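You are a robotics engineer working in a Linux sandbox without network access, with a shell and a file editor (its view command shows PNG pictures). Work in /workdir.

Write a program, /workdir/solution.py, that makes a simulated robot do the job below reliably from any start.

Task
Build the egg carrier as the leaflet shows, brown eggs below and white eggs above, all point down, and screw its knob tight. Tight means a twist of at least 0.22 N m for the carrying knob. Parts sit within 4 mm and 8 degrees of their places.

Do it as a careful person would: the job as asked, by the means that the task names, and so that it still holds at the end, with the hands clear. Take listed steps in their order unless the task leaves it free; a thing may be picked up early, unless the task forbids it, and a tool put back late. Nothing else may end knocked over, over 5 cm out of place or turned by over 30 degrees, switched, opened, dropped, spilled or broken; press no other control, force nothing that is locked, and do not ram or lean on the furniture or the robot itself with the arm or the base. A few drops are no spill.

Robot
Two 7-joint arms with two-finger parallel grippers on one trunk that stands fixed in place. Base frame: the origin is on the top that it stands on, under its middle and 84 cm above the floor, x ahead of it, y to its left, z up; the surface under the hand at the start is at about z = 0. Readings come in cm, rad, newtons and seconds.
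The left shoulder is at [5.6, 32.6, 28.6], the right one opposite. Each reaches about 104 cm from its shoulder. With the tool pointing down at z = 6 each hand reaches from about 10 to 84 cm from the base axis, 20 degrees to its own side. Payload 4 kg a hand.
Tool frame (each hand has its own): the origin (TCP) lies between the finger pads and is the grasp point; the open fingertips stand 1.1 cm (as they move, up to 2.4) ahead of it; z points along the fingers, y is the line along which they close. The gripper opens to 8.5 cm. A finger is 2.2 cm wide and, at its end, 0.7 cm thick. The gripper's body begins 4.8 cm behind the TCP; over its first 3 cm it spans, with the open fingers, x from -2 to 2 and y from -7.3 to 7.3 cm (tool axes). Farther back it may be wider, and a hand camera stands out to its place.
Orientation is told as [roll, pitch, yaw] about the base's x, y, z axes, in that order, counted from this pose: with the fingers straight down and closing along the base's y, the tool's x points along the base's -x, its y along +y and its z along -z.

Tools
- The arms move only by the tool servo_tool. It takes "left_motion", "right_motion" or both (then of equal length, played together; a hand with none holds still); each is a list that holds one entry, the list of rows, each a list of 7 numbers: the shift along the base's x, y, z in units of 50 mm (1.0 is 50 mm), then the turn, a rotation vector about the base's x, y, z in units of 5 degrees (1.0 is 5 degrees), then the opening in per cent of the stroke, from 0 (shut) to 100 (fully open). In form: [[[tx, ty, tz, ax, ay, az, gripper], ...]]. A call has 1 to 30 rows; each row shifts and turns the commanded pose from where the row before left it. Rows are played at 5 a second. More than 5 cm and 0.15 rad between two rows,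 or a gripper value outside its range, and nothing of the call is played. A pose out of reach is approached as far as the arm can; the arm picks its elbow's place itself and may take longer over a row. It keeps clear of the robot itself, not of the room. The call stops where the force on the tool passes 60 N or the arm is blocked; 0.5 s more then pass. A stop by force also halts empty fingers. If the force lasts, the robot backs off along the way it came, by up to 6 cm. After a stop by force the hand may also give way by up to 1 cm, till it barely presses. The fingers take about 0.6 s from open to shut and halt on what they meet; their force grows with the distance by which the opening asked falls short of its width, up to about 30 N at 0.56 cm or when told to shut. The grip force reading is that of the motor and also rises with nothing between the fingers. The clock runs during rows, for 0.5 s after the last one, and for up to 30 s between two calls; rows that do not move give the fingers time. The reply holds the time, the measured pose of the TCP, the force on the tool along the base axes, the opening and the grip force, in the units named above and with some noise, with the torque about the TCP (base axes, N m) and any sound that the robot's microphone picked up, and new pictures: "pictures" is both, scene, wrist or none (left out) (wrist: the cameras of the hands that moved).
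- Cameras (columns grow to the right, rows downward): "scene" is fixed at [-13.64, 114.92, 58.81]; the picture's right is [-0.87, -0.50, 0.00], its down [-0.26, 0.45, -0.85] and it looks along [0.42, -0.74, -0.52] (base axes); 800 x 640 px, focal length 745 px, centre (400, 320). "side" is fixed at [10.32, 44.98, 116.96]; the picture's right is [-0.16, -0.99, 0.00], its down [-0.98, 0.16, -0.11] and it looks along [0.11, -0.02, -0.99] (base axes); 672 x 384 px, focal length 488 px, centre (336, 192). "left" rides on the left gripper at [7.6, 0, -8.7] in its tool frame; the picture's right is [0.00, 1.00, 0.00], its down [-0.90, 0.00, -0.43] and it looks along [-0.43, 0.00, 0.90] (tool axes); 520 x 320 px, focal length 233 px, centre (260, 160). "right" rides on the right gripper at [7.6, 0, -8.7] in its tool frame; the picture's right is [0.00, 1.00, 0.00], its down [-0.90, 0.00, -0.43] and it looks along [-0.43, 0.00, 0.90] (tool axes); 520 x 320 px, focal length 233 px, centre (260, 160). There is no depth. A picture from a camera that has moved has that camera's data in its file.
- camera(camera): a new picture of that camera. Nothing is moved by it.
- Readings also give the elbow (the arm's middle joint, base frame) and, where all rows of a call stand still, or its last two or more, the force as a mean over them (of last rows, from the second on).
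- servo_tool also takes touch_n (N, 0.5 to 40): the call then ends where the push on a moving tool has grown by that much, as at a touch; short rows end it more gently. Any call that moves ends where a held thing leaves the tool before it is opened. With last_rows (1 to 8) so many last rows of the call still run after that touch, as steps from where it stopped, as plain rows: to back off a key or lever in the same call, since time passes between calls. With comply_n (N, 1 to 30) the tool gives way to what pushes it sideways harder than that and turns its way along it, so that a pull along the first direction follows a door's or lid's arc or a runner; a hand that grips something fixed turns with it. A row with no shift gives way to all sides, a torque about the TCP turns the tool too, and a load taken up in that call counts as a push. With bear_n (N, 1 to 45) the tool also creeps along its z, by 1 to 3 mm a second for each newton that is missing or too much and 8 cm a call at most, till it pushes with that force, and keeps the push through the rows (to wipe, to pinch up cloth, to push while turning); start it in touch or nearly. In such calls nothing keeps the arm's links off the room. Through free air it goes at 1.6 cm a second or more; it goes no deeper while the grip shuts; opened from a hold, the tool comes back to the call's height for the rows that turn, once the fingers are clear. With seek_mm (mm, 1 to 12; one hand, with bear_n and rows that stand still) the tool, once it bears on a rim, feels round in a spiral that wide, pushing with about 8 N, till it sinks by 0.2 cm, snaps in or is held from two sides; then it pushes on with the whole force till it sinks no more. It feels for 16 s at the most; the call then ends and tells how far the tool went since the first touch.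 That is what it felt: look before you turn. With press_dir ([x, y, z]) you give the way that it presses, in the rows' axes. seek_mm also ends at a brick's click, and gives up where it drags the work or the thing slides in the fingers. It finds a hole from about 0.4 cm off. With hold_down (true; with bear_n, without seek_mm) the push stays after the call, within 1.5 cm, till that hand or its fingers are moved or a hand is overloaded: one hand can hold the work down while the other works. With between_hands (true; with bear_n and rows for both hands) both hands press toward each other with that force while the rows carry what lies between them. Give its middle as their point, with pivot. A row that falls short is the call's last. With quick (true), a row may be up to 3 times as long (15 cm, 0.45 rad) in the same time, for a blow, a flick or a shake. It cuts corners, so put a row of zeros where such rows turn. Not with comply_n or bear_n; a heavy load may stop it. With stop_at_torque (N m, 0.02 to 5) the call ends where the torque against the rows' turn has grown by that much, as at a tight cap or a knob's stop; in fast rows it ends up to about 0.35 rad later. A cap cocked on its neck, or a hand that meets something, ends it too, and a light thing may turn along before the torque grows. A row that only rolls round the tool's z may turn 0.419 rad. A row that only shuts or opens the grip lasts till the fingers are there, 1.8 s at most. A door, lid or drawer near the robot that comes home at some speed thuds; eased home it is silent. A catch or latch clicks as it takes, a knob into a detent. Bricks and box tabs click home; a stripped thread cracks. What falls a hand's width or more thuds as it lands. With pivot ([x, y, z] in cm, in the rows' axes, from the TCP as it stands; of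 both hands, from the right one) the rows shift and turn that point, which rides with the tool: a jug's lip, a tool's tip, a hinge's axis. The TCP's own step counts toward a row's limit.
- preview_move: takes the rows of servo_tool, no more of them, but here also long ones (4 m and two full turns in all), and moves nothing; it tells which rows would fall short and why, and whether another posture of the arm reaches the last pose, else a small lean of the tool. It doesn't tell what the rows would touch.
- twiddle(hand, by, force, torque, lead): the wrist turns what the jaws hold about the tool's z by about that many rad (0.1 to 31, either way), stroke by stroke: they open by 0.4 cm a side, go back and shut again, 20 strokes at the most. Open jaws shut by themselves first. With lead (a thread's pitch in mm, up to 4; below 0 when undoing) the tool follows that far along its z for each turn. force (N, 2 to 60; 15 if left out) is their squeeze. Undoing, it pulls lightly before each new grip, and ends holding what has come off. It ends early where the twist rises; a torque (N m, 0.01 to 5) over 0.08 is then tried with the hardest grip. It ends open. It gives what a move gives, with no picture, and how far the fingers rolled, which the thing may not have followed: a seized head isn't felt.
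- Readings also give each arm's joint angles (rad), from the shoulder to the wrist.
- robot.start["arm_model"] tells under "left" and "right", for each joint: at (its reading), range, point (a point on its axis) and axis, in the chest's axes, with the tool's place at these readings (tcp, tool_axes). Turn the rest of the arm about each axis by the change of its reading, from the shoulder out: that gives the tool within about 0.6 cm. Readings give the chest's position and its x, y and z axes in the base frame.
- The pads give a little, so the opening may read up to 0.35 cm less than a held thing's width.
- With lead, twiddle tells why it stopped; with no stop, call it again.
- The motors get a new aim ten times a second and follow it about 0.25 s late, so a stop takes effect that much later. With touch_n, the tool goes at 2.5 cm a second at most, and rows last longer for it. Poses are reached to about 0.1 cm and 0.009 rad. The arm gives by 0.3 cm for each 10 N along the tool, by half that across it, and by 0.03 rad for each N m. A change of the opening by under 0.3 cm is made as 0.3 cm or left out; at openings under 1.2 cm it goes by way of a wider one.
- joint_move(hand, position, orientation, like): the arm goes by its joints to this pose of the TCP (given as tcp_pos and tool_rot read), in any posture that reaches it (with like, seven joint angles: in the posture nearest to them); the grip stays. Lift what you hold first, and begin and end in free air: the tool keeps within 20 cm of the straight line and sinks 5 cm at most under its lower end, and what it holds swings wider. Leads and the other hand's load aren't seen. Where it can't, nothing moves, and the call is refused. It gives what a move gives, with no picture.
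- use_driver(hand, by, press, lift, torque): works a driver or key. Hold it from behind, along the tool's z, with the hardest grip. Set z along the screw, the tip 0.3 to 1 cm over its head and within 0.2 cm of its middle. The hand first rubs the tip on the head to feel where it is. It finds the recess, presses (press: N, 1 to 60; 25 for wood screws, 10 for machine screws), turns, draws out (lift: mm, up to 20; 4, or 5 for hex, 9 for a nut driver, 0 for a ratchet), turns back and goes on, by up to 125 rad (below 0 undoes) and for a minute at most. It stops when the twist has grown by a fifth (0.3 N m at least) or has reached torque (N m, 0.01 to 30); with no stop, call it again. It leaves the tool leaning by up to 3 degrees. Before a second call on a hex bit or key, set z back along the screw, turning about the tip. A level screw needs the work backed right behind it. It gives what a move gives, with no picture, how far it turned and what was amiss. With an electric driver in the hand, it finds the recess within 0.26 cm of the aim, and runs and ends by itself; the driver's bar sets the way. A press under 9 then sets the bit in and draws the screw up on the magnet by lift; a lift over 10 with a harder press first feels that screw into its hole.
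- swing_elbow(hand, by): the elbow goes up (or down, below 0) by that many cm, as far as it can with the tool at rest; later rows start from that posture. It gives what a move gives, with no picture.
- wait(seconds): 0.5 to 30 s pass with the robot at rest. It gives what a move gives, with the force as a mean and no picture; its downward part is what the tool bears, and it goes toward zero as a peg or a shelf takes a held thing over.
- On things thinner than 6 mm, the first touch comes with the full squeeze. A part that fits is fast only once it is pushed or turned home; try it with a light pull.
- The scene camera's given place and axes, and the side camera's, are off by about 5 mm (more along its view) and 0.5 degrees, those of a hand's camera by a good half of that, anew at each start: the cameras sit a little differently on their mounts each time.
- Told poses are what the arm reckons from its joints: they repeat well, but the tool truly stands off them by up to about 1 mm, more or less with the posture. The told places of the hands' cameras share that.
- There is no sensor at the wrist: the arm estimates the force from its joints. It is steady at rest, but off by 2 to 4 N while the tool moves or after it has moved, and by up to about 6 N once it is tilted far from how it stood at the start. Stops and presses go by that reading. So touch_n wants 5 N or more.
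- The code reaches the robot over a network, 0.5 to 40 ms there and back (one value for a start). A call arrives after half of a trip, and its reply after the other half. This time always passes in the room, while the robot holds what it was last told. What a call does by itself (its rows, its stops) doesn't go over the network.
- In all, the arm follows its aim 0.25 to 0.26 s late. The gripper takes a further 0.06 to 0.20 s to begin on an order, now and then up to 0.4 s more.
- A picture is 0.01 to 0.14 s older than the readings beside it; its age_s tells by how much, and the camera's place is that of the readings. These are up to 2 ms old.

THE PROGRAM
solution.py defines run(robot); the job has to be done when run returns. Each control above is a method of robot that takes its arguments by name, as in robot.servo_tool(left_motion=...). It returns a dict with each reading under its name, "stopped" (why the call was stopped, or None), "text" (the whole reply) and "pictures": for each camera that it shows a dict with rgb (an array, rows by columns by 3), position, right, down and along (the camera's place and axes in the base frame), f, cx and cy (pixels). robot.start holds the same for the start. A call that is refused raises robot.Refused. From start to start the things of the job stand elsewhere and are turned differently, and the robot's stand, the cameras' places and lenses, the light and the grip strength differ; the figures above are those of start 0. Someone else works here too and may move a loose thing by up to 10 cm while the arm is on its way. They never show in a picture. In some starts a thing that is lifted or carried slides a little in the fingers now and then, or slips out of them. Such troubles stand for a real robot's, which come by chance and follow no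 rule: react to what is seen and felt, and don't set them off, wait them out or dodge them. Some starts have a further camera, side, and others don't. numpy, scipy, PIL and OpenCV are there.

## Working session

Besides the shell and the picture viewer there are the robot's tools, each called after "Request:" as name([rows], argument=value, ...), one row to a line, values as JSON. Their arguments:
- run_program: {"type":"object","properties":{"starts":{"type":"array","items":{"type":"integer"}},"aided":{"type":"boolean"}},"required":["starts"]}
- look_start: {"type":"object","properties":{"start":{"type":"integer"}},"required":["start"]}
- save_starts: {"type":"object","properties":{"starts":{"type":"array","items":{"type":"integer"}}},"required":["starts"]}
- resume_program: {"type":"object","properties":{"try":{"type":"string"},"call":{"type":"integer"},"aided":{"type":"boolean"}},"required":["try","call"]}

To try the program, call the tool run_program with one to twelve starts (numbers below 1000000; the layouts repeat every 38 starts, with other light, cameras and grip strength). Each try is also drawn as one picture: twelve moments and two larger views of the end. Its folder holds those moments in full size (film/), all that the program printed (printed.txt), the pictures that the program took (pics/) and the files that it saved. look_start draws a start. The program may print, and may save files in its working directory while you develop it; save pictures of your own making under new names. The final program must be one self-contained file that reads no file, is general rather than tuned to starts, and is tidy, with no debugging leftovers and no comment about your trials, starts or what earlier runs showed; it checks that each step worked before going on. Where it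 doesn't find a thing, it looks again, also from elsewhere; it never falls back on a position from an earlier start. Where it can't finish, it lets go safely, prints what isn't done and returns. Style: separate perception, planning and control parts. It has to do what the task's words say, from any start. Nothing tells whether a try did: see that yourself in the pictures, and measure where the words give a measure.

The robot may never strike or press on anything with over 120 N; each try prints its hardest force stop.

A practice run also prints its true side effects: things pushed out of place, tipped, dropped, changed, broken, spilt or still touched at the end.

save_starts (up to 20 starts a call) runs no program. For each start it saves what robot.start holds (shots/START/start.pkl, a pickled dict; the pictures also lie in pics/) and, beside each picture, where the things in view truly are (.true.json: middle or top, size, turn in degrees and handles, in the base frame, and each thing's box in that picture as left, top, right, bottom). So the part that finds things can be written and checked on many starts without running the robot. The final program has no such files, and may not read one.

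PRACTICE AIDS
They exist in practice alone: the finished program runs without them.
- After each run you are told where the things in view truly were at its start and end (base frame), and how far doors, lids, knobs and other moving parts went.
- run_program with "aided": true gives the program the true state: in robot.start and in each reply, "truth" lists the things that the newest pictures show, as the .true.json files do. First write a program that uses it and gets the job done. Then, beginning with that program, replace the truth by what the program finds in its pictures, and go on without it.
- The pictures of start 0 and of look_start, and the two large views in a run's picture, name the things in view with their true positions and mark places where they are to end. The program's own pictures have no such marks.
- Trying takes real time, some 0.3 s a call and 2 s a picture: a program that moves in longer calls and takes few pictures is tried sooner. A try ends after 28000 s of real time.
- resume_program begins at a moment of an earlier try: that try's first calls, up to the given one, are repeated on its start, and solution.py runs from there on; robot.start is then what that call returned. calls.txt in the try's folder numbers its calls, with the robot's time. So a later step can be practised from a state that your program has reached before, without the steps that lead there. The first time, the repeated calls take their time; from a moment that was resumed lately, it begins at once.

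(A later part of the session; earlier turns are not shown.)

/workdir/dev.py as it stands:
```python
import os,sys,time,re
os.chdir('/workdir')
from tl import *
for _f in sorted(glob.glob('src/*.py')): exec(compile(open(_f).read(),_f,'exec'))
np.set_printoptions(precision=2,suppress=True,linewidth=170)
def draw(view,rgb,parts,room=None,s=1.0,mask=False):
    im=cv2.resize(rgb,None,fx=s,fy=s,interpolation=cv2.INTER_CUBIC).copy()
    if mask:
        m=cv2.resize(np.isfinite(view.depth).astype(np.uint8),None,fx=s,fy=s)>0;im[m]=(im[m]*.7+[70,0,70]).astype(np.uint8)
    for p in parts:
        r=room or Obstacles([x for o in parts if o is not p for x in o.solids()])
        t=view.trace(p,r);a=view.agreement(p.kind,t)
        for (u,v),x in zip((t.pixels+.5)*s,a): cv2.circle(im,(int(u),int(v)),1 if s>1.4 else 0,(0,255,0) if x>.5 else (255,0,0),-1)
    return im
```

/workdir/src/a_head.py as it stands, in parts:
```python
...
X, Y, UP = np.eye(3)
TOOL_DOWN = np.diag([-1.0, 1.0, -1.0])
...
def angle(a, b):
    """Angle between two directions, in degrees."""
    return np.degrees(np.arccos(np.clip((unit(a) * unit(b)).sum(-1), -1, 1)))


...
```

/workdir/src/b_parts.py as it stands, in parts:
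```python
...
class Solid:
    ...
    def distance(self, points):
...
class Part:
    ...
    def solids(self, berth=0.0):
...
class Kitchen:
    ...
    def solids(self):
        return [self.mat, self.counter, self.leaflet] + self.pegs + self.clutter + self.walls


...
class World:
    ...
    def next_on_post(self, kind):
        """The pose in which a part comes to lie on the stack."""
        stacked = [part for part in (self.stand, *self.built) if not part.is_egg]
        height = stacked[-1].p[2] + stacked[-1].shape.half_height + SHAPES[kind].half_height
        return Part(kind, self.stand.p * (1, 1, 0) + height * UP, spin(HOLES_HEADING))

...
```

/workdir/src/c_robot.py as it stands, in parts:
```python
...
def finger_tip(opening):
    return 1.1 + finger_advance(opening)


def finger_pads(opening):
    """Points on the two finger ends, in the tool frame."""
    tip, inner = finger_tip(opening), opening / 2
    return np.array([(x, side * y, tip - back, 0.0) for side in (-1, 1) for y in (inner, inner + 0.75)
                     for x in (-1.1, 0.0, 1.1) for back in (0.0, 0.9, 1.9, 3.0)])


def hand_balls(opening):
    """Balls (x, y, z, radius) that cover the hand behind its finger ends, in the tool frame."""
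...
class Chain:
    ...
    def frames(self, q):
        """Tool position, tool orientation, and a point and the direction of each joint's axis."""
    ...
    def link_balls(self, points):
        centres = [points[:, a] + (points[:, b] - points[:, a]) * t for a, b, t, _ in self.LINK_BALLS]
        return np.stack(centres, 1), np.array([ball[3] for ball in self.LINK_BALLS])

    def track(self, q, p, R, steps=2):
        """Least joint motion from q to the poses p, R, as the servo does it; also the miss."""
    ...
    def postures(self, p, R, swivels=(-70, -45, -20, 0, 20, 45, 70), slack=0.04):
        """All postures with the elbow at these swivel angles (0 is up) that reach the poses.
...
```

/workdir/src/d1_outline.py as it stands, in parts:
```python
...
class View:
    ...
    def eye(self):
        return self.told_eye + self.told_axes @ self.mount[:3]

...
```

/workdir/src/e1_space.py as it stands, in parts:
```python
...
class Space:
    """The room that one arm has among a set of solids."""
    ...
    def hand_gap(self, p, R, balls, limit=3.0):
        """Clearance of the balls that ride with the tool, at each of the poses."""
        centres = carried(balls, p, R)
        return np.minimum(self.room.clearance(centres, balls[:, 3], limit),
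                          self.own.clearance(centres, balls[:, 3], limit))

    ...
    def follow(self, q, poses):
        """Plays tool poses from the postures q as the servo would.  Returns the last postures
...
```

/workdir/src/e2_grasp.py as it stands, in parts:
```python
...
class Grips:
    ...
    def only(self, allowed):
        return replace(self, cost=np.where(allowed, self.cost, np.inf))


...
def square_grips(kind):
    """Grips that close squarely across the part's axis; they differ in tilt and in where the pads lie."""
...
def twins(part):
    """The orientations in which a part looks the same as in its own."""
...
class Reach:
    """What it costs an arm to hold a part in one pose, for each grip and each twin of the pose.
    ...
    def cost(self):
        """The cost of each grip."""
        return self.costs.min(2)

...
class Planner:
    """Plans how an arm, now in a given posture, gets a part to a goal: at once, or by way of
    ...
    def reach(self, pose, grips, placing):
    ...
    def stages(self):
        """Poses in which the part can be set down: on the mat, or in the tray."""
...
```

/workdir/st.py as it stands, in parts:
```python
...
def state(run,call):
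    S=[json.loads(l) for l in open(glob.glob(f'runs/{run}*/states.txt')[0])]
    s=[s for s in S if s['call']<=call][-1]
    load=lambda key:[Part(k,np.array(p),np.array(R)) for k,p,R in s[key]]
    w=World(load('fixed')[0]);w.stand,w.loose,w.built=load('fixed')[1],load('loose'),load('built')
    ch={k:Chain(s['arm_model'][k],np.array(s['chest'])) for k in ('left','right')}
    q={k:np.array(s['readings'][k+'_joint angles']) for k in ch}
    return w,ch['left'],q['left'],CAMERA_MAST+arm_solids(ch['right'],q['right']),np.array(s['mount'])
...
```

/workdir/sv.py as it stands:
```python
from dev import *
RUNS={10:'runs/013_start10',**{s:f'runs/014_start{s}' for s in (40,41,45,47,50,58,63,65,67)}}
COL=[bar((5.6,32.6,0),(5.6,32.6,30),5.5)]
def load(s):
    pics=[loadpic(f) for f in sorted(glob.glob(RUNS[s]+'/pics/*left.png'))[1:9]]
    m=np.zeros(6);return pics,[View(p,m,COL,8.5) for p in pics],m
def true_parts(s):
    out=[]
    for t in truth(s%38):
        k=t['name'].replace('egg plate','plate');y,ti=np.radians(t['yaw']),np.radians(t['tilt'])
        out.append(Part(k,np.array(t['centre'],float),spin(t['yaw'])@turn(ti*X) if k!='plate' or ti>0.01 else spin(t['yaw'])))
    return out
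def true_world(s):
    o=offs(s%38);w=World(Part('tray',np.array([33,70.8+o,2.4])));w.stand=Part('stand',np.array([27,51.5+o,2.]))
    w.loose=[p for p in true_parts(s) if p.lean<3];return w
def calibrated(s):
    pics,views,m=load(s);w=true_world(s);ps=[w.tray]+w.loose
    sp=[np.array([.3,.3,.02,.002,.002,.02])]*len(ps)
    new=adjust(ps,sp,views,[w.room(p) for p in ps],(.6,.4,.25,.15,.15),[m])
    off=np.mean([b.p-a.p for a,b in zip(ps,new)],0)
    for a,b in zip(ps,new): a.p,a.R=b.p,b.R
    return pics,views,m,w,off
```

```bash
cd /workdir; cut -c1-330 runs/016_start0/log.txt
```

```text
[0 p0 t0 c1] tray [(0.28, array([33.44, 69.87,  2.4 ])), (0.37, array([27.75, 70.68,  2.39])), (0.55, array([33.09, 70.59,  2.4 ]))]
[23 p8 t70 c6] fixtures [32.78 70.76  2.37] 0.45 (array([26.94, 51.48,  1.96]), np.float64(0.8211500921635182))
[27 p10 t91 c35] mount [ 0.07  0.16 -0.22  0.01 -0.21  0.15] missing []
[27 p10 t91 c35]     tray [32.93 70.73  2.39] lean 0.1 0.56
[27 p10 t91 c35]     stand [26.92 51.42  2.  ] lean 0.0 0.82
[27 p10 t91 c36]     plate [38.38 16.4   2.5 ] lean 0.1 yaw 30.0 (err [-0.12 -0.1  -0.  ] true 0 yaw 30.0) 0.82
[27 p10 t91 c36]     plate [26.37 -6.8   2.52] lean 0.1 yaw 2.5 (err [-0.13 -0.1   0.02] true 0 yaw 3.0) 0.75
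[27 p10 t91 c36]     lid [31.81 37.2   2.47] lean 0.3 yaw 8.2 0.78
[27 p10 t91 c36]     brown egg [23.91 64.73  4.64] lean 0.1 (err [-0.09 -0.07  0.04] true 0) 0.72
[27 p10 t91 c36]     brown egg [ 9.24 72.52  2.34] lean 118.2 (err [-0.06 -0.08  0.04] true 114) 0.81
[27 p10 t91 c36]     brown egg [29.93 70.72  4.63] lean 0.1 (err [-0.07 -0.08  0.03] true 0) 0.72
[27 p10 t91 c36]     brown egg [29.94 76.73  4.6 ] lean 0.1 (err [-0.06 -0.07 -0.  ] true 0) 0.68
[27 p10 t91 c36]     brown egg [23.93 76.73  4.61] lean 0.1 (err [-0.07 -0.07  0.01] true 0) 0.63
[27 p10 t91 c36]     brown egg [29.93 64.73  4.61] lean 0.0 (err [-0.07 -0.07  0.01] true 0) 0.69
[27 p10 t91 c36]     white egg [41.92 70.71  4.63] lean 0.1 (err [-0.08 -0.09  0.03] true 0) 0.85
[27 p10 t91 c36]     white egg [35.96 76.72  4.6 ] lean 0.1 (err [-0.04 -0.08 -0.  ] true 0) 0.85
[27 p10 t91 c36]     white egg [35.92 64.7   4.65] lean 0.2 (err [-0.08 -0.1   0.05] true 0) 0.86
[27 p10 t91 c36]     white egg [41.96 76.71  4.59] lean 0.1 (err [-0.04 -0.09 -0.01] true 0) 0.81
[27 p10 t91 c36]     white egg [37.71 50.7   4.25] lean 0.0 (err [-0.09 -0.1   0.05] true 0) 0.7
[27 p10 t91 c36]     white egg [46.35 50.99  4.25] lean 0.0 (err [-0.05 -0.11  0.05] true 0) 0.59
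[27 p10 t91 c36]     knob [23.78 13.32  3.21] lean 0.0 0.73
[27 p10 t91 c36]     long spacer [36.21 58.41  3.48] lean 0.1 (err [-0.09 -0.09 -0.02] true 0) 0.81
[27 p10 t91 c36]     long spacer [27.15 22.58  3.49] lean 0.1 0.7
[27 p10 t91 c36]     short spacer [15.48 43.8   0.98] lean 90.0 (err [-0.12 -0.1  -0.02] true 90) 0.54
[27 p10 t91 c36] == PLACE short spacer [26.92 51.42  3.6 ]
[37 p13 t134 c37]   examined short spacer [15.54 43.83  0.97] lean 90.0 (err [-0.06 -0.07 -0.03] true 90) was [15.48 43.8   0.98] 90.0 presence 0.69 misfit 0.34
[37 p13 t134 c38]   options [25.54   inf   inf   inf]
[37 p13 t134 c38]   take short spacer [15.54 43.83  0.97] lean 90.0 (err [-0.06 -0.07 -0.03] true 90) 4 to short spacer [39.43  1.43  2.4 ] lean 90.0
[40 p14 t145 c39]   locate short spacer [15.58 43.85  1.  ] lean 90.0 (err [-0.02 -0.05 -0.  ] true 90) moved [0.04 0.02 0.03] presence 0.64
[43 p15 t150 c39]   locate short spacer [15.6  43.82  1.  ] lean 90.0 (err [ 0.   -0.08 -0.  ] true 90) moved [ 0.02 -0.02 -0.  ] presence 0.78
[44 p15 t152 c39]   gripped 2.0 tool lean 37.41 q [-1.03  1.13 -1.02  2.29  0.95  1.26  2.34]
[47 p15 t159 c40]     refused 2 [-1.19  0.37 -1.87  1.91  0.56  1.49  1.66] [ 0.64  0.49 -0.52  1.96  0.48  1.76 -1.81] it found no way there; nothing moved
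[51 p16 t174 c40]   in hand short spacer [39.23  1.07  9.37] lean 86.2 (err [-0.07 -0.13 -0.33] true 92) slid [-0.36  0.   -0.13] [-0.07 -3.97 -0.27] presence 0.6 misfit 0.44
[51 p16 t174 c40]   hover tool lean 41.39 q [ 0.84  0.89 -0.5   1.47  0.85  1.48 -2.67]
[55 p16 t181 c40] == PLACE short spacer [26.92 51.42  3.6 ]
[62 p19 t200 c40]   examined short spacer [39.67  1.34  2.39] lean 90.0 (err [-0.13 -0.06 -0.01] true 90) was [39.43  1.43  2.4 ] 90.0 presence 0.76 misfit 0.32
[62 p19 t200 c42]   options [22.79   inf   inf   inf]
[62 p19 t200 c42]   take short spacer [39.67  1.34  2.39] lean 90.0 (err [-0.13 -0.06 -0.01] true 90) 4 to short spacer [39.43  1.43  2.4 ] lean 90.0 (err [-0.37  0.03  0.  ] true 90)
[65 p20 t208 c42]   locate short spacer [39.69  1.28  2.4 ] lean 90.0 (err [-0.11 -0.12 -0.  ] true 90) moved [ 0.02 -0.05  0.01] presence 0.71
[68 p21 t213 c42]   locate short spacer [39.72  1.34  2.39] lean 90.0 (err [-0.08 -0.06 -0.01] true 90) moved [ 0.03  0.06 -0.  ] presence 0.77
[69 p21 t214 c42]   gripped 2.0 tool lean 22.52 q [ 0.99  0.81 -0.01  1.64  0.45  0.92  0.79]
[73 p22 t217 c42]   in hand short spacer [39.57  1.56  9.35] lean 88.8 (err [ 0.07  0.06 -0.15] true 90) slid [-0.09 -0.    0.16] [ 0.13 -1.1   0.49] presence 0.73 misfit 0.27
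[73 p22 t217 c42]   hover tool lean 21.42 q [ 0.98  0.69 -0.04  1.6   0.43  1.08  0.84]
[77 p22 t225 c42] == PLACE short spacer [26.92 51.42  3.6 ]
[85 p25 t238 c43]   examined short spacer [39.22  1.27  2.39] lean 90.0 (err [-0.18 -0.13 -0.01] true 90) was [39.43  1.43  2.4 ] 90.0 presence 0.74 misfit 0.34
[85 p25 t238 c45]   options [16.13 22.84   inf   inf]
[85 p25 t238 c45]   take short spacer [39.22  1.27  2.39] lean 90.0 (err [-0.18 -0.13 -0.01] true 90) 1 to short spacer [39.43  1.43  2.4 ] lean 0.0 (err [0.03 0.03 0.  ] true 90)
[88 p25 t255 c46]     arm [ -9.53 -27.08  31.62] [-14.61 -25.38   9.16] F [2.2, 0.5, 3.7] T [ 0.47 -0.21  0.05] w 2.81 | stopped (left hand): the arm was blocked (upper arm on something outside); the commanded pose is now the measured one | the left upper arm leant on something, up to 74 N hardest press of base, trunk or arm so 
[88 p25 t255 c46]   no way 6 [ 0.65  1.16 -1.51  1.74  0.51  0.31  1.51] [-0.51  1.46 -1.33  1.71  0.39  0.88  1.47]
```

```bash
cd /workdir; cat > t16.py <<'E'
from st import *
for run,call in (('016_start26',394),('016_start3',482)):
    w,ch,q,fx,m=state(run,call)
    part=[p for p in w.loose if p.kind=='knob'][0]
    goal=w.next_on_post('knob')
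    pl=Planner(w,ch,q,fx,part)
    grips=square_grips('knob')
    r=pl.reach(goal,grips,True)
    print(run,part.p,part.R,'final',np.sort(r.cost.ravel())[:5],np.isfinite(r.cost).sum())
    t,n=np.nonzero(np.isfinite(r.cost));print(t,n,grips.p[t,n],angle(grips.R[t][:,:,2],-UP))
    s=pl.reach(part,grips.only(np.isfinite(r.cost)),False);print('start',np.sort(s.cost.ravel())[:5])
    for st_ in pl.stages():
        c=pl.reach(st_,grips,False).cost;print(st_.p,st_.lean,c.min(),(c+r.cost).min())
    s=pl.reach(part,grips,False);print('start any',np.sort(s.cost.ravel())[:5])
E
python t16.py
```

```text
016_start26 [23.54 37.56  3.23] [[ 1.  0.  0.]
 [-0.  1.  0.]
 [-0. -0.  1.]] final [1.3  1.3  1.3  1.66  inf] 4
[24 24 24 24] [11 12 13 14] [[0.   0.   2.59]
 [0.   0.   2.26]
 [0.   0.   1.93]
 [0.   0.   1.6 ]] [0. 0. 0. 0.]
start [inf inf inf inf inf]
[42.48 59.58  3.2 ] 0.01466935211858321 1.6559813294676085 inf
[42.48 59.58  3.2 ] 89.99999999999999 3.1314840687831307 inf
[42.48 59.58  3.2 ] 89.99999999999999 2.459010163349672 inf
[42.48 59.58  3.2 ] 89.99999999999999 2.473205359481212 inf
[42.48 59.58  3.2 ] 89.99999999999999 inf inf
[42.48 59.58  3.2 ] 89.99999999999999 2.4727318798031197 inf
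[42.48 59.58  3.2 ] 89.99999999999999 2.0705558648328677 inf
start any [1.51 1.51 1.51 1.51 1.51]
016_start3 [34.98 57.32  3.17] [[ 1. -0. -0.]
 [ 0.  1. -0.]
 [ 0.  0.  1.]] final [1.31 1.31 1.31 1.67  inf] 4
[24 24 24 24] [11 12 13 14] [[0.   0.   2.59]
 [0.   0.   2.26]
 [0.   0.   1.93]
 [0.   0.   1.6 ]] [0. 0. 0. 0.]
start [inf inf inf inf inf]
[34.98 57.43  3.2 ] 0.005971539282434521 1.136384677797528 3.436476347232494
[34.98 57.43  3.2 ] 89.99999999999999 1.1545702260495028 inf
[34.98 57.43  3.2 ] 89.99999999999999 1.2946758480671376 inf
[34.98 57.43  3.2 ] 89.99999999999999 1.7663332426906644 inf
[34.98 57.43  3.2 ] 89.99999999999999 1.1514382034992965 inf
[34.98 57.43  3.2 ] 89.99999999999999 1.2596988276336578 inf
[34.98 57.43  3.2 ] 89.99999999999999 1.7730871764024676 inf
start any [1.14 1.14 1.14 1.16 1.16]
```

View /workdir/start0/pics/000_scene.png

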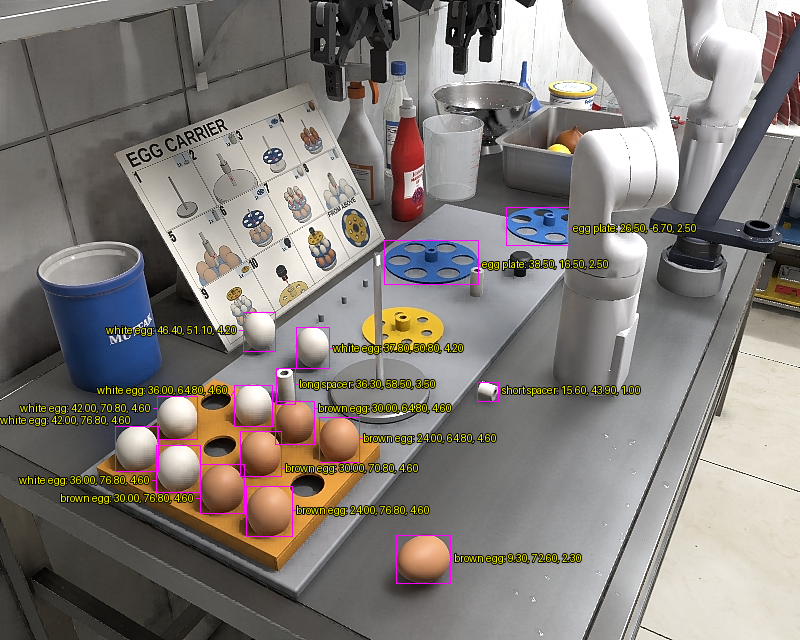

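```bash
cd /workdir; cat > t16.py <<'E'
from st import *
for run,call in (('016_start26',394),('016_start3',482)):
    w,ch,q,fx,m=state(run,call)
    part=[p for p in w.loose if p.kind=='knob'][0]
    goal=w.next_on_post('knob')
    pl=Planner(w,ch,q,fx,part)
    grips=square_grips('knob')
    r=pl.reach(goal,grips,True)
    g=grips.only(np.isfinite(r.cost))
    old=Reach._rate_arm
    def ra(self,space,now):
        print('after hand',np.isfinite(self.costs).sum());old(self,space,now);print('after arm',np.isfinite(self.costs).sum())
    Reach._rate_arm=ra
    s=pl.reach(part,g,False)
    Reach._rate_arm=old
    sp=Space(ch,pl.solids+part.solids())
    p=s.p[24,11:15,0];R=np.tile(s.R[24,0],(4,1,1));print(p,R[0])
    pads = finger_pads(s.opening) + (0, 0, finger_tip(s.width) - finger_tip(s.opening), 0)
    body=hand_balls(s.opening)
    for b in (pads,body[:44],body[44:]): print(sp.hand_gap(p,R,b))
    print([ (x.form,x.half) for x in part.solids()])
E
python t16.py
```

```text
after hand 96
after arm 0
[[23.54 37.56  5.82]
 [23.54 37.56  5.49]
 [23.54 37.56  5.16]
 [23.54 37.56  4.83]] [[-1. -0. -0.]
 [ 0.  1. -0.]
 [ 0. -0. -1.]]
[0.65 0.65 0.65 0.65]
[1.35 1.14 0.97 0.85]
[3. 3. 3. 3.]
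[('drum', (0.95, 0.95, 0.75)), ('drum', (1.8, 1.8, 0.15)), ('drum', (1.8, 1.8, 0.7)), ('drum', (1.8, 1.8, 0.20000000000000007))]
after hand 85
after arm 0
[[34.98 57.32  5.76]
 [34.98 57.32  5.43]
 [34.98 57.32  5.1 ]
 [34.98 57.32  4.77]] [[-1. -0.  0.]
 [ 0.  1.  0.]
 [-0.  0. -1.]]
[0.65 0.65 0.65 0.65]
[1.35 1.14 0.97 0.85]
[3. 3. 3. 3.]
[('drum', (0.95, 0.95, 0.75)), ('drum', (1.8, 1.8, 0.15)), ('drum', (1.8, 1.8, 0.7)), ('drum', (1.8, 1.8, 0.20000000000000007))]
```

```bash
cd /workdir; cat > t16.py <<'E'
from st import *
for run,call in (('016_start26',394),('016_start3',482)):
    w,ch,q,fx,m=state(run,call)
    part=[p for p in w.loose if p.kind=='knob'][0]
    pl=Planner(w,ch,q,fx,part)
    sp=Space(ch,pl.solids+part.solids())
    R=twins(part)@TOOL_DOWN;p=np.tile(part.p+2*UP,(len(R),1))
    idx,Q=ch.postures(p+7*UP,R,swivels=(-75, -50, -25, 0, 25, 50, 75), slack=0.1);print(len(Q))
    if len(Q):
        _,gap,slack=sp.follow(Q,[(p[idx]+s*7*UP,R[idx]) for s in (.5,0)]);print(gap.max(),slack.max())
        _,miss=ch.track(Q,p[idx]+3.5*UP,R[idx]);print(np.sort(miss)[:5])
    print(np.abs(R[0]@R[0].T-np.eye(3)).max(), part.R@part.R.T-np.eye(3))
E
python t16.py
```

```text
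0
1.1102230246251565e-16 [[-0.  0.  0.]
 [ 0.  0. -0.]
 [ 0. -0. -0.]]
432
0.6690246459855775 0.48680364150894473
[0. 0. 0. 0. 0.]
2.220446049250313e-16 [[-0.  0. -0.]
 [ 0. -0.  0.]
 [-0.  0. -0.]]
```

```bash
cd /workdir; sed -n '/PLACE/,$p' runs/016_start10/log.txt | head -64 | cut -c1-290
```

```text
[37 p13 t114 c37] == PLACE short spacer [26.95 31.46  3.62]
[43 p16 t123 c37]   examined short spacer [15.99 16.61  0.99] lean 90.0 (err [ 0.09 -0.09 -0.01] true 90) was [15.9  16.62  1.  ] 90.0 presence 0.68 misfit 0.49
[43 p16 t123 c39]   options [23.13   inf   inf   inf]
[43 p16 t123 c39]   take short spacer [15.99 16.61  0.99] lean 90.0 (err [ 0.09 -0.09 -0.01] true 90) 4 to short spacer [35.03 11.48  2.4 ] lean 90.0
[46 p17 t135 c39]   locate short spacer [15.9  16.67  1.  ] lean 90.0 (err [ 0.   -0.03  0.  ] true 90) moved [-0.09  0.06  0.01] presence 0.73
[49 p18 t141 c39]   locate short spacer [15.91 16.48  1.  ] lean 90.0 (err [ 0.01 -0.22  0.  ] true 90) moved [ 0.   -0.19  0.  ] presence 0.63
[50 p18 t142 c39]   gripped 2.0 tool lean 30.08 q [-1.77 -1.36 -1.67  2.28 -1.05  1.68 -2.24]
[55 p19 t149 c40]   in hand short spacer [34.97 11.34  9.41] lean 87.2 (err [-0.13 -0.16 -0.09] true 90) slid [-0.15 -0.    0.04] [-0.04 -2.74  0.48] presence 0.67 misfit 0.48
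[55 p19 t149 c40]   hover tool lean 32.84 q [-1.63 -0.7  -2.36  1.93  0.04  0.84 -1.9 ]
[59 p19 t156 c40] == PLACE short spacer [26.95 31.46  3.62]
[66 p22 t175 c40]   examined short spacer [35.04 11.69  2.39] lean 90.0 (err [-0.06 -0.01 -0.01] true 90) was [35.03 11.48  2.4 ] 90.0 presence 0.7 misfit 0.4
[66 p22 t175 c42]   options [16.59 20.64   inf   inf]
[66 p22 t175 c42]   take short spacer [35.04 11.69  2.39] lean 90.0 (err [-0.06 -0.01 -0.01] true 90) 2 to short spacer [35.03 11.48  2.4 ] lean 0.0 (err [-0.07 -0.22  0.  ] true 90)
[69 p23 t193 c42]   locate short spacer [35.01 11.55  2.4 ] lean 90.0 (err [-0.09 -0.15  0.  ] true 90) moved [-0.03 -0.14  0.01] presence 0.65
[69 p23 t193 c42]   GONE brown egg [28.24 18.42  4.22] lean 0.0 0.04
[69 p23 t193 c42]   LOST [35.04 11.69  2.39]
[76 p26 t221 c44] found 13.0 ['brown egg [33.65 21.65  3.54] lean 90.0 (err [-0.05 -0.05  0.04] true 77)'] missing []
[76 p26 t221 c44] == PLACE short spacer [26.95 31.46  3.62]
[84 p29 t246 c45]   examined short spacer [35.07 11.68  2.39] lean 90.0 (err [-0.03 -0.02 -0.01] true 90) was [35.04 11.69  2.39] 90.01 presence 0.69 misfit 0.49
[84 p29 t246 c47]   options [15.35 20.02   inf   inf]
[84 p29 t246 c47]   take short spacer [35.07 11.68  2.39] lean 90.0 (err [-0.03 -0.02 -0.01] true 90) 1 to short spacer [35.03 11.48  2.4 ] lean 0.0 (err [-0.07 -0.22  0.  ] true 90)
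[85 p29 t253 c48]     refused 2 [ 0.27  0.41 -1.25  2.19  0.65  0.82 -1.69] [ 1.54  0.61  0.53  2.13  0.14  1.35 -2.34] it found no way there; nothing moved
[89 p30 t260 c48]   locate short spacer [35.   11.55  2.4 ] lean 90.0 (err [-0.1  -0.15  0.  ] true 90) moved [-0.07 -0.14  0.01] presence 0.67
[92 p31 t265 c48]   locate short spacer [35.   11.52  2.4 ] lean 90.0 (err [-0.1  -0.18 -0.  ] true 90) moved [-0.   -0.03 -0.  ] presence 0.59
[93 p31 t266 c48]   gripped 2.0 tool lean 59.99 q [ 1.59  1.14  0.52  1.71  0.34  1.11 -2.49]
[94 p31 t267 c48]   no grasp at target 0
[94 p31 t267 c48]   no grasp at target 0
[97 p31 t275 c48]     arm [34.41 10.53  4.68] [-0.07  0.01  1.03] F [-2.1, 1.3, 0.7] T [-0.05 -0.19 -0.25] w 2.0 | stopped in row 24 (left hand): the force on the tool changed by as much as was asked; the commanded pose now lies on the row's lin | left joints allow a turn about the tool's 
[98 p31 t276 c48]     arm [34.52 10.55  4.68] [0.04 0.03 1.03] F [-2.3, 1.7, 0.5] T [-0.16 -0.11 -0.39] w 2.0 | stopped in row 4 (left hand): the force on the tool changed by as much as was asked; the commanded pose now lies on the row's line | left joints allow a turn about the tool's z o
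[100 p31 t279 c48]   LOST [34.51 10.53 13.65]
[106 p34 t293 c50] found 13.0 ['short spacer [34.83 11.13  2.39] lean 90.0 (err [-0.07 -0.17 -0.01] true 90)'] missing []
[106 p34 t293 c50] == PLACE short spacer [26.95 31.46  3.62]
[112 p37 t322 c51]   examined short spacer [34.81 11.07  2.38] lean 100.8 (err [-0.09 -0.23 -0.02] true 90) was [34.83 11.13  2.39] 89.99 presence 0.73 misfit 0.36
[112 p37 t322 c52]   options [5.72]
[112 p37 t322 c52]   take short spacer [34.81 11.07  2.38] lean 100.8 (err [-0.09 -0.23 -0.02] true 90) 3 to goal
[115 p38 t328 c52]   locate short spacer [34.86 11.15  2.38] lean 101.2 (err [-0.04 -0.15 -0.02] true 90) moved [ 0.05  0.07 -0.  ] presence 0.67
[118 p39 t333 c52]   locate short spacer [34.85 11.05  2.37] lean 101.3 (err [-0.05 -0.25 -0.03] true 90) moved [-0.02 -0.1  -0.01] presence 0.63
[119 p39 t334 c52]   gripped 2.0 tool lean 18.75 q [ 1.38  0.73  0.65  2.05 -0.2   0.59  1.45]
[123 p40 t349 c52]   in hand short spacer [26.94 31.29 23.3 ] lean 171.3 (err [ 0.04 -0.11  0.  ] true 169) slid [-0.26  0.01 -0.03] [-0.45 -8.71 -4.53] presence 0.76 misfit 0.29
[123 p40 t349 c52]   post seen [0. 0. 0.]
[123 p40 t349 c52]   no grasp at target 0
[123 p40 t349 c52]   no grasp at target 0
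[126 p40 t366 c52]     arm [34.05  9.75  4.05] [-0.02 -0.05  1.09] F [-2.7, -0.1, 0.6] T [-0.09 -0.17 -0.2 ] w 2.0 | stopped in row 25 (left hand): the force on the tool changed by as much as was asked; the commanded pose now lies on the row's lin | left joints allow a turn about the tool'
[127 p40 t367 c52]     arm [34.05  9.86  4.06] [-0.02  0.06  1.1 ] F [-2.0, 0.8, 0.6] T [ 0.02 -0.18 -0.31] w 2.0 | stopped in row 4 (left hand): the force on the tool changed by as much as was asked; the commanded pose now lies on the row's line | left joints allow a turn about the tool's
[129 p40 t370 c52]   LOST [34.05  9.86 12.95]
[135 p43 t392 c54] found 13.0 ['short spacer [35.1  11.71  2.39] lean 90.0 (err [-0.1  -0.09 -0.01] true 90)'] missing []
[135 p43 t392 c54] == PLACE short spacer [26.95 31.46  3.62]
[144 p46 t425 c55]   examined short spacer [35.19 11.75  2.38] lean 90.0 (err [-0.01 -0.05 -0.02] true 90) was [35.1  11.71  2.39] 90.0 presence 0.7 misfit 0.41
[144 p46 t425 c57]   options [13.81 17.65   inf   inf]
[144 p46 t425 c57]   take short spacer [35.19 11.75  2.38] lean 90.0 (err [-0.01 -0.05 -0.02] true 90) 1 to short spacer [35.03 11.48  2.4 ] lean 0.0 (err [-0.17 -0.32  0.  ] true 90)
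[148 p47 t438 c57]   locate short spacer [35.14 11.62  2.4 ] lean 90.0 (err [-0.06 -0.18  0.  ] true 90) moved [-0.05 -0.13  0.02] presence 0.68
[151 p48 t444 c57]   locate short spacer [35.14 11.62  2.4 ] lean 90.0 (err [-0.06 -0.18 -0.  ] true 90) moved [ 0.01 -0.   -0.  ] presence 0.62
[152 p48 t444 c57]   gripped 2.0 tool lean 60.1 q [ 1.58  1.14  0.51  1.7   0.34  1.12 -2.49]
[153 p48 t446 c57]   no grasp at target 0
[153 p48 t446 c57]   no grasp at target 0
[156 p48 t454 c57]     arm [34.44 10.43  4.66] [-0.01 -0.05  1.  ] F [-1.8, 1.8, 2.1] T [-0.35  0.01 -0.29] w 2.0 | stopped in row 23 (left hand): the force on the tool changed by as much as was asked; the commanded pose now lies on the row's lin | left joints allow a turn about the tool's
[157 p48 t455 c57]     arm [34.43 10.44  4.66] [-0.02 -0.04  1.  ] F [-1.3, 1.0, 0.7] T [-0.03 -0.11 -0.13] w 2.0 | stopped in row 4 (left hand): the force on the tool changed by as much as was asked; the commanded pose now lies on the row's line | left joints allow a turn about the tool's
[159 p48 t457 c57]   LOST [34.47 10.52 13.63]
[165 p51 t472 c59] found 13.0 ['short spacer [34.93 11.43  2.4 ] lean 78.1 (err [0.03 0.03 0.  ] true 90)'] missing []
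[165 p51 t472 c59] == PLACE short spacer [26.95 31.46  3.62]
[171 p54 t497 c60]   examined short spacer [34.93 11.33  2.38] lean 90.0 (err [ 0.03 -0.07 -0.02] true 90) was [34.93 11.43  2.4 ] 78.09 presence 0.69 misfit 0.43
[171 p54 t497 c62]   options [13.38 17.19   inf   inf]
[171 p54 t497 c62]   take short spacer [34.93 11.33  2.38] lean 90.0 (err [ 0.03 -0.07 -0.02] true 90) 2 to short spacer [35.03 11.48  2.4 ] lean 0.0 (err [0.13 0.08 0.  ] true 90)
[175 p55 t511 c62]   locate short spacer [34.89 11.18  2.4 ] lean 90.0 (err [-0.01 -0.22 -0.  ] true 90) moved [-0.04 -0.15  0.02] presence 0.74
```

```bash
cd /workdir; cat sv.py; cat t11.py; grep -hE "  arm |no way|refused|LOST|SLIPPED|MISSED|GONE" runs/016_start29/log.txt | cut -c1-420 | head -40
```

```text
from dev import *
RUNS={10:'runs/013_start10',**{s:f'runs/014_start{s}' for s in (40,41,45,47,50,58,63,65,67)}}
COL=[bar((5.6,32.6,0),(5.6,32.6,30),5.5)]
def load(s):
    pics=[loadpic(f) for f in sorted(glob.glob(RUNS[s]+'/pics/*left.png'))[1:9]]
    m=np.zeros(6);return pics,[View(p,m,COL,8.5) for p in pics],m
def true_parts(s):
    out=[]
    for t in truth(s%38):
        k=t['name'].replace('egg plate','plate');y,ti=np.radians(t['yaw']),np.radians(t['tilt'])
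        out.append(Part(k,np.array(t['centre'],float),spin(t['yaw'])@turn(ti*X) if k!='plate' or ti>0.01 else spin(t['yaw'])))
    return out
def true_world(s):
    o=offs(s%38);w=World(Part('tray',np.array([33,70.8+o,2.4])));w.stand=Part('stand',np.array([27,51.5+o,2.]))
    w.loose=[p for p in true_parts(s) if p.lean<3];return w
def calibrated(s):
    pics,views,m=load(s);w=true_world(s);ps=[w.tray]+w.loose
    sp=[np.array([.3,.3,.02,.002,.002,.02])]*len(ps)
    new=adjust(ps,sp,views,[w.room(p) for p in ps],(.6,.4,.25,.15,.15),[m])
    off=np.mean([b.p-a.p for a,b in zip(ps,new)],0)
    for a,b in zip(ps,new): a.p,a.R=b.p,b.R
    return pics,views,m,w,off
from sv import *
log=lambda *a:print(*a,end=' ')
st=start(0);CH={k:Chain(st['arm_model'][k],np.array([0,0,28.6])) for k in ('left','right')}
now=np.array(st['left_joint angles'])
def lie(p,az,lean): return Part(p.kind,p.p,spin(az)@turn(np.radians(lean)*Y))
for s in map(int,sys.argv[1:]):
    w=true_world(s);T=truth(s);ps=true_parts(s)
    w.loose=[p if t['tilt']<3 else lie(p,0,t['tilt'] if p.kind!='plate' else 0) for p,t in zip(ps,T)]
    for i,(p,t) in enumerate(zip(list(w.loose),T)):
        if t['tilt']>3 and p.kind!='plate':
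          for az in ((0,90,225) if p.is_egg else (0,)):
            w.loose[i]=q=lie(p,az,t['tilt']);t0=time.time()
            if p.is_egg: w.built=[Part('plate',w.stand.p*(1,1,0)+5.7*UP,spin(90))];goal=Part(p.kind,w.built[0].holes()[0]+1.2*UP)
            else: w.built=[];goal=Part(p.kind,w.stand.p*(1,1,0)+(3.6 if 'short' in p.kind else 8.9)*UP)
            print(s,p.kind[:5],p.p[:2],t['tilt'],az,end='')
            g,tg=Planner(w,CH['left'],now,CAMERA_MAST+column(CH['right']),q).transfer(goal)
            print('goal' if tg is goal else (tg.p.round(0).tolist(),round(tg.lean)),g and (round(g[0].width,1),round(angle(g[0].R[:,2],-UP))),f'{time.time()-t0:.0f}s',flush=True)
[39 p13 t110 c33]     arm [27.11 32.29 24.14] [0.   0.02 2.1 ] F [0.7, -3.5, 2.3] T [ 0.71  0.11 -0.22] w 1.89 | stopped in row 7 (left hand): the force on the tool changed by as much as was asked; the commanded pose now lies on the row's line | left joints allow a turn about the tool's z of: [3.665, -2.618]
[40 p13 t111 c33]     arm [27.12 32.26 24.12] [ 0.01 -0.01  2.08] F [1.3, -4.6, 1.6] T [ 0.66  0.22 -0.28] w 1.89 | stopped in row 4 (left hand): the force on the tool changed by as much as was asked; the commanded pose now lies on the row's line | left joints allow a turn about the tool's z of: [3.665, -2.618]
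[41 p13 t120 c33]     arm [27.12 32.13 16.45] None F [2.4, -3.9, 2.2] T [ 0.65  0.35 -0.3 ] w 1.89 | None | left joints allow a turn about the tool's z of: [5.934, -3.84] the left tool went since the first touch: [0.0, -0.09, -7.64]
[42 p13 t123 c33]     arm [27.11 32.15  6.57] None F [0.7, -4.2, 0.7] T [ 0.65  0.25 -0.33] w 1.89 | None | left joints allow a turn about the tool's z of: [5.585, -3.84]
[44 p14 t125 c33]     arm [27.13 32.14  5.85] [ 0.02 -0.01  0.17] F [1.6, -2.4, 2.3] T [ 0.69  0.35 -0.14] w 1.89 | stopped in row 7 (left hand): the force on the tool changed by as much as was asked; the commanded pose now lies on the row's line | left joints allow a turn about the tool's z of: [5.585, -3.84]
[45 p14 t126 c33]     arm [27.12 32.14  5.86] [ 0.01 -0.01  0.18] F [0.9, -3.7, 3.0] T [ 0.81  0.29 -0.13] w 1.89 | stopped in row 3 (left hand): the force on the tool changed by as much as was asked; the commanded pose now lies on the row's line | left joints allow a turn about the tool's z of: [5.585, -3.84]
[64 p18 t161 c36]     arm [26.9  31.03  9.12] None F [3.8, -1.5, 10.0] T [ 0.19  0.21 -0.07] w 2.19 | None | left joints allow a turn about the tool's z of: [4.014, -5.585]
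[67 p19 t164 c36]     arm [26.94 31.01  8.21] [ 0.01 -0.02  0.33] F [2.2, -0.7, 2.9] T [-0.1   0.04  0.14] w 2.19 | stopped in row 9 (left hand): the force on the tool changed by as much as was asked; the commanded pose now lies on the row's line | left joints allow a turn about the tool's z of: [4.014, -5.585]
[68 p19 t166 c36]     arm [26.95 31.    8.21] [ 0.02 -0.03  0.33] F [2.2, -1.7, 3.2] T [0.   0.14 0.27] w 2.19 | stopped in row 4 (left hand): the force on the tool changed by as much as was asked; the commanded pose now lies on the row's line | left joints allow a turn about the tool's z of: [4.014, -5.585]
[183 p46 t363 c51]     refused 2 [-1.49 -0.72 -1.29  1.93 -0.19  1.81  1.16] [ 0.84  0.31 -0.01  1.71 -0.41  1.94  0.45] it found no way there; nothing moved
[190 p47 t380 c51]     arm [27.34 -6.91  4.09] [-0.01 -0.05  0.44] F [0.7, -1.1, 1.9] T [-0.1   0.17 -0.13] w 4.29 | stopped in row 27 (left hand): the force on the tool changed by as much as was asked; the commanded pose now lies on the row's lin | left joints allow a turn about the tool's z of: [3.142, -4.014]
[193 p47 t385 c51]   LOST [27.42 -6.81 13.79]
[229 p59 t476 c63]     refused 2 [-0.77  0.97 -1.12  2.29  0.1   0.81  0.67] [-0.96  1.57 -1.23  2.12 -0.14  1.07  0.96] it found no way there; nothing moved
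[230 p59 t478 c63]     refused 1 [-0.87  1.27 -1.18  2.2  -0.01  0.95  0.81] [-0.96  1.57 -1.23  2.12 -0.14  1.07  0.96] it found no way there; nothing moved
[233 p59 t484 c63]     arm [21.15 13.06 18.69] [-7.31 18.33  6.97] F [0.1, -5.0, 1.0] T [ 0.11 -0.05 -0.33] w 4.83 | stopped (left hand): the arm was blocked (forearm on something outside); the commanded pose is now the measured one | the left forearm leant on something, up to 167 N hardest press of base, trunk or arm so far: 167 N stops so far: 1
[233 p59 t484 c63]   no way 4 [-0.68  1.27 -0.93  2.09 -0.25  1.09  1.44] [-0.35  1.46 -1.32  1.99  0.5   0.51  1.26]
[246 p61 t513 c64]     arm [26.93 -5.76  5.78] [ 0.01 -0.09  0.91] F [0.0, -2.4, 0.3] T [ 0.39  0.07 -0.03] w 4.23 | stopped in row 24 (left hand): the force on the tool changed by as much as was asked; the commanded pose now lies on the row's lin | left joints allow a turn about the tool's z of: [1.396, -6.283] hardest press of base, trunk or arm so far: 167 N stops so far: 1
[247 p61 t514 c64]     arm [26.94 -5.6   5.76] [0.02 0.07 0.89] F [0.6, -4.0, 0.7] T [0.7  0.24 0.01] w 4.23 | stopped in row 4 (left hand): the force on the tool changed by as much as was asked; the commanded pose now lies on the row's line | left joints allow a turn about the tool's z of: [1.396, -6.283] hardest press of base, trunk or arm so far: 167 N stops so far: 1
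[249 p61 t517 c64]   LOST [26.94 -5.6  14.9 ]
[255 p64 t536 c65]   GONE white egg [41.86 44.81  4.6 ] lean 0.2 (err [-0.04  0.01  0.  ] true 0) 0.19
[255 p64 t536 c65]   GONE white egg [41.86 56.81  4.6 ] lean 0.2 (err [-0.04  0.01  0.  ] true 0) 0.17
[294 p78 t672 c86]     refused 2 [ 1.53  0.43  0.6   2.14  1.23 -0.09  1.42] [ 1.44  0.71  0.66  1.62 -0.5   1.    0.09] it found no way there; nothing moved
[326 p86 t739 c91]     refused 2 [ 0.87  0.53  0.35  2.21  1.6  -1.06 -0.17] [0.77 0.2  0.   2.27 0.53 0.43 0.49] it found no way there; nothing moved
[360 p95 t819 c98]     refused 2 [ 2.19 -1.23  1.51  2.43  0.96  0.44 -2.21] [ 1.81 -0.11  1.37  2.27  0.57  1.03 -0.59] it found no way there; nothing moved
[374 p98 t844 c99]     arm [27.06 30.33 11.07] None F [1.3, -0.8, 1.3] T [-0.08  0.29  0.05] w 1.95 | None | left joints allow a turn about the tool's z of: [3.84, -5.585] hardest press of base, trunk or arm so far: 167 N stops so far: 1
[376 p99 t846 c99]     arm [27.1  30.33 10.54] [0.04 0.   0.25] F [1.3, -0.7, 3.4] T [-0.17  0.14  0.06] w 1.95 | stopped in row 7 (left hand): the force on the tool changed by as much as was asked; the commanded pose now lies on the row's line | left joints allow a turn about the tool's z of: [3.84, -5.585] hardest press of base, trunk or arm so far: 167 N stops so far: 1
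[377 p99 t848 c99]     arm [27.09 30.32 10.54] [ 0.03 -0.01  0.25] F [1.3, -1.1, 3.0] T [-0.01  0.15 -0.03] w 1.95 | stopped in row 3 (left hand): the force on the tool changed by as much as was asked; the commanded pose now lies on the row's line | left joints allow a turn about the tool's z of: [3.84, -5.585] hardest press of base, trunk or arm so far: 167 N stops so far: 1
[395 p103 t883 c101]     arm [27.1  31.05 15.2 ] None F [0.8, -2.9, 2.6] T [ 0.05  0.13 -0.09] w 2.13 | None | left joints allow a turn about the tool's z of: [3.84, -5.76] hardest press of base, trunk or arm so far: 167 N stops so far: 1
[397 p104 t885 c101]     arm [27.1  31.   14.63] [ 0.   -0.05  0.32] F [0.5, -1.1, 3.5] T [-0.02  0.08  0.  ] w 2.13 | stopped in row 7 (left hand): the force on the tool changed by as much as was asked; the commanded pose now lies on the row's line | left joints allow a turn about the tool's z of: [3.84, -5.76] hardest press of base, trunk or arm so far: 167 N stops so far: 1
[398 p104 t886 c101]     arm [27.1  31.04 14.63] [ 0.   -0.01  0.32] F [-0.5, -0.9, 3.1] T [-0.1  -0.07 -0.21] w 2.13 | stopped in row 4 (left hand): the force on the tool changed by as much as was asked; the commanded pose now lies on the row's line | left joints allow a turn about the tool's z of: [3.84, -5.76] hardest press of base, trunk or arm so far: 167 N stops so far: 1
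[453 p116 t997 c108]     arm [26.72 -6.51  5.72] [ 0.05 -0.03  0.96] F [1.4, -2.7, 3.6] T [ 0.21  0.93 -0.18] w 4.23 | stopped in row 24 (left hand): the force on the tool changed by as much as was asked; the commanded pose now lies on the row's lin | left joints allow a turn about the tool's z of: [5.76, 0.0] hardest press of base, trunk or arm so far: 167 N stops so far: 1
[454 p116 t998 c108]     arm [26.7  -6.45  5.68] [0.03 0.03 0.92] F [-0.5, -3.0, 0.1] T [ 0.38  0.24 -0.03] w 4.23 | stopped in row 4 (left hand): the force on the tool changed by as much as was asked; the commanded pose now lies on the row's line | left joints allow a turn about the tool's z of: [5.76, 0.0] hardest press of base, trunk or arm so far: 167 N stops so far: 1
[456 p116 t1001 c108]   LOST [26.65 -6.42 14.71]
[539 p139 t1170 c120]   no way None [-1.26  1.25 -1.41  1.45  0.84  1.12  1.38] [-0.38  1.46 -1.31  2.16  0.9   0.27  0.94]
[539 p139 t1170 c122]   no way None [-1.26  1.25 -1.41  1.45  0.84  1.12  1.38] [-0.33  1.46 -1.32  1.99  0.5   0.51  1.11]
[539 p139 t1170 c123]   no way None [-1.26  1.25 -1.41  1.45  0.84  1.12  1.38] [-0.38  1.46 -1.31  2.16  0.9   0.27  0.94]
[539 p139 t1170 c125]   no way None [-1.26  1.25 -1.41  1.45  0.84  1.12  1.38] [-0.33  1.46 -1.32  1.99  0.5   0.51  1.11]
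[539 p139 t1170 c126]   no way None [-1.26  1.25 -1.41  1.45  0.84  1.12  1.38] [ 0.86  0.9  -1.1   1.98  1.42  1.55 -2.63]
[539 p139 t1170 c128]   no way None [-1.26  1.25 -1.41  1.45  0.84  1.12  1.38] [ 0.2   0.54 -0.7   2.33  0.92 -0.2  -0.12]
[539 p139 t1170 c129]   no way None [-1.26  1.25 -1.41  1.45  0.84  1.12  1.38] [ 1.13  0.66 -0.59  1.99  1.24  1.15 -2.52]
```

```bash
cd /workdir; sed -n '226,236p' runs/016_start29/calls.txt | cut -c1-400; sed -n '84,90p' runs/016_start0/calls.txt | cut -c1-400; ls runs/016_start29 runs/016_start29/film; grep -n -B12 -A3 "leant" runs/016_start29/log.txt | cut -c1-250
```

```text
226 463.1 s joint_move
227 463.1 s camera
228 473.3 s joint_move
229 476.3 s joint_move
230 477.7 s joint_move
231 478.8 s joint_move
232 481.4 s joint_move
233 484.3 s joint_move
234 486.4 s joint_move
235 488.8 s joint_move
236 489.6 s joint_move
84 238.3 s joint_move
85 238.3 s camera
86 243.9 s joint_move
87 250.1 s joint_move
88 255.3 s joint_move
89 257.1 s joint_move
90 261.5 s joint_move
runs/016_start29:
calls.txt
film
film.png
log.txt
pics
printed.txt
snaps.txt
solution.py
states.txt

runs/016_start29/film:
00_0s.png
01_55s.png
02_120s.png
03_152s.png
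04_213s.png
05_294s.png
06_410s.png
07_575s.png
08_800s.png
09_940s.png
10_1100s.png
11_1251s.png
130-[206 p53 t420 c57]   take brown egg [27.12 -7.89  3.4 ] lean 79.8 (err [-0.08  0.01 -0.1 ] true 81) 4 to brown egg [27.38 -6.46  3.52] lean 80.0 (err [0.18 1.44 0.02] true 81)
131-[208 p54 t426 c57]   locate brown egg [27.13 -7.9   3.48] lean 81.8 (err [-0.07 -0.   -0.02] true 81) moved [ 0.01 -0.01  0.07] presence 0.87
132-[211 p55 t431 c57]   locate brown egg [27.11 -7.95  3.48] lean 82.2 (err [-0.09 -0.05 -0.02] true 81) moved [-0.02 -0.05 -0.  ] presence 0.91
133-[212 p55 t432 c57]   gripped 4.29 tool lean 8.08 q [ 1.1   0.77 -0.02  1.64  0.06  0.87  0.18]
134-[216 p56 t436 c57]   in hand brown egg [27.37 -6.4  10.55] lean 77.5 (err [-0.03  0.1  -0.15] true 78) slid [-0.09  0.02  0.11] [ 0.12 -2.49  0.01] presence 0.94 misfit 0.08
135-[216 p56 t436 c57]   hover tool lean 7.96 q [ 1.17  0.6  -0.02  1.7   0.21  0.94  0.78]
136-[220 p56 t444 c57] == PLACE brown egg [26.88 26.2   6.11]
137-[227 p59 t463 c58]   examined brown egg [27.69 -6.48  3.36] lean 84.8 (err [-0.01  0.02 -0.14] true 85) was [27.38 -6.46  3.52] 80.0 presence 0.92 misfit 0.24
138-[227 p59 t463 c61]   options [7.83]
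139-[227 p59 t463 c61]   take brown egg [27.69 -6.48  3.36] lean 84.8 (err [-0.01  0.02 -0.14] true 85) 2 to goal
140-[229 p59 t476 c63]     refused 2 [-0.77  0.97 -1.12  2.29  0.1   0.81  0.67] [-0.96  1.57 -1.23  2.12 -0.14  1.07  0.96] it found no way there; nothing moved
141-[230 p59 t478 c63]     refused 1 [-0.87  1.27 -1.18  2.2  -0.01  0.95  0.81] [-0.96  1.57 -1.23  2.12 -0.14  1.07  0.96] it found no way there; nothing moved
142:[233 p59 t484 c63]     arm [21.15 13.06 18.69] [-7.31 18.33  6.97] F [0.1, -5.0, 1.0] T [ 0.11 -0.05 -0.33] w 4.83 | stopped (left hand): the arm was blocked (forearm on something outside); the commanded pose is now the measured one | the left fo
143-[233 p59 t484 c63]   no way 4 [-0.68  1.27 -0.93  2.09 -0.25  1.09  1.44] [-0.35  1.46 -1.32  1.99  0.5   0.51  1.26]
144-[237 p60 t490 c63]   locate brown egg [27.54 -6.46  3.51] lean 83.2 (err [-0.16  0.04  0.01] true 85) moved [-0.16  0.02  0.15] presence 0.85
145-[240 p61 t494 c63]   locate brown egg [27.57 -6.5   3.48] lean 82.2 (err [-0.13  0.   -0.02] true 85) moved [ 0.03 -0.04 -0.03] presence 0.89
```

```bash
cd /workdir; cat > t16.py <<'E'
from st import *
for run,call,Q in (('016_start29',233,[-0.68,1.27,-0.93,2.09,-0.25,1.09,1.44]),('016_start0',88,[0.65,1.16,-1.51,1.74,0.51,0.31,1.51])):
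    w,ch,q,fx,m=state(run,call)
    Q=np.array([Q]);p,R,pts,_=ch.frames(Q);print(run,'origin',w.kitchen.origin,'tcp',p,'\n',pts[0])
    c,r=ch.link_balls(pts)
    for i,s in enumerate(w.kitchen.walls+w.kitchen.clutter+fx):
        d=s.distance(c[0])-r
        if d.min()<6: print(i,s.form,s.p,np.array(s.half),d.round(1))
E
python t16.py
```

```text
016_start29 origin [26.88 31.54  0.  ] tcp [[21.08 13.14 18.54]] 
 [[ 6.   33.   15.75]
 [ 5.66 33.42 28.58]
 [20.89 46.55 34.81]
 [36.63 58.79 41.53]
 [40.68 42.92 28.62]
 [42.69 35.06 21.83]
 [31.   23.19 20.05]]
0 box [56.23 49.29 93.25] [15.65 28.25 46.75] [23.4 17.  10.1  4.7 -0.5  3.7  8.3 12.4 15.9 19. ]
016_start0 origin [26.93 51.43  0.  ] tcp [[ -9.13 -27.32  31.75]] 
 [[  6.    32.99  15.77]
 [  6.32  33.42  28.6 ]
 [ 22.07  22.25  36.99]
 [ 37.2   10.7   45.98]
 [ 22.39  -3.85  44.02]
 [ 14.98 -11.31  42.74]
 [  1.92 -19.97  36.8 ]]
1 box [ 57.18 -11.07  92.75] [14.75 52.5  47.25] [23.5 16.6  9.5  3.8 -1.6  4.1  9.6 14.3 18.4 21.9]
```

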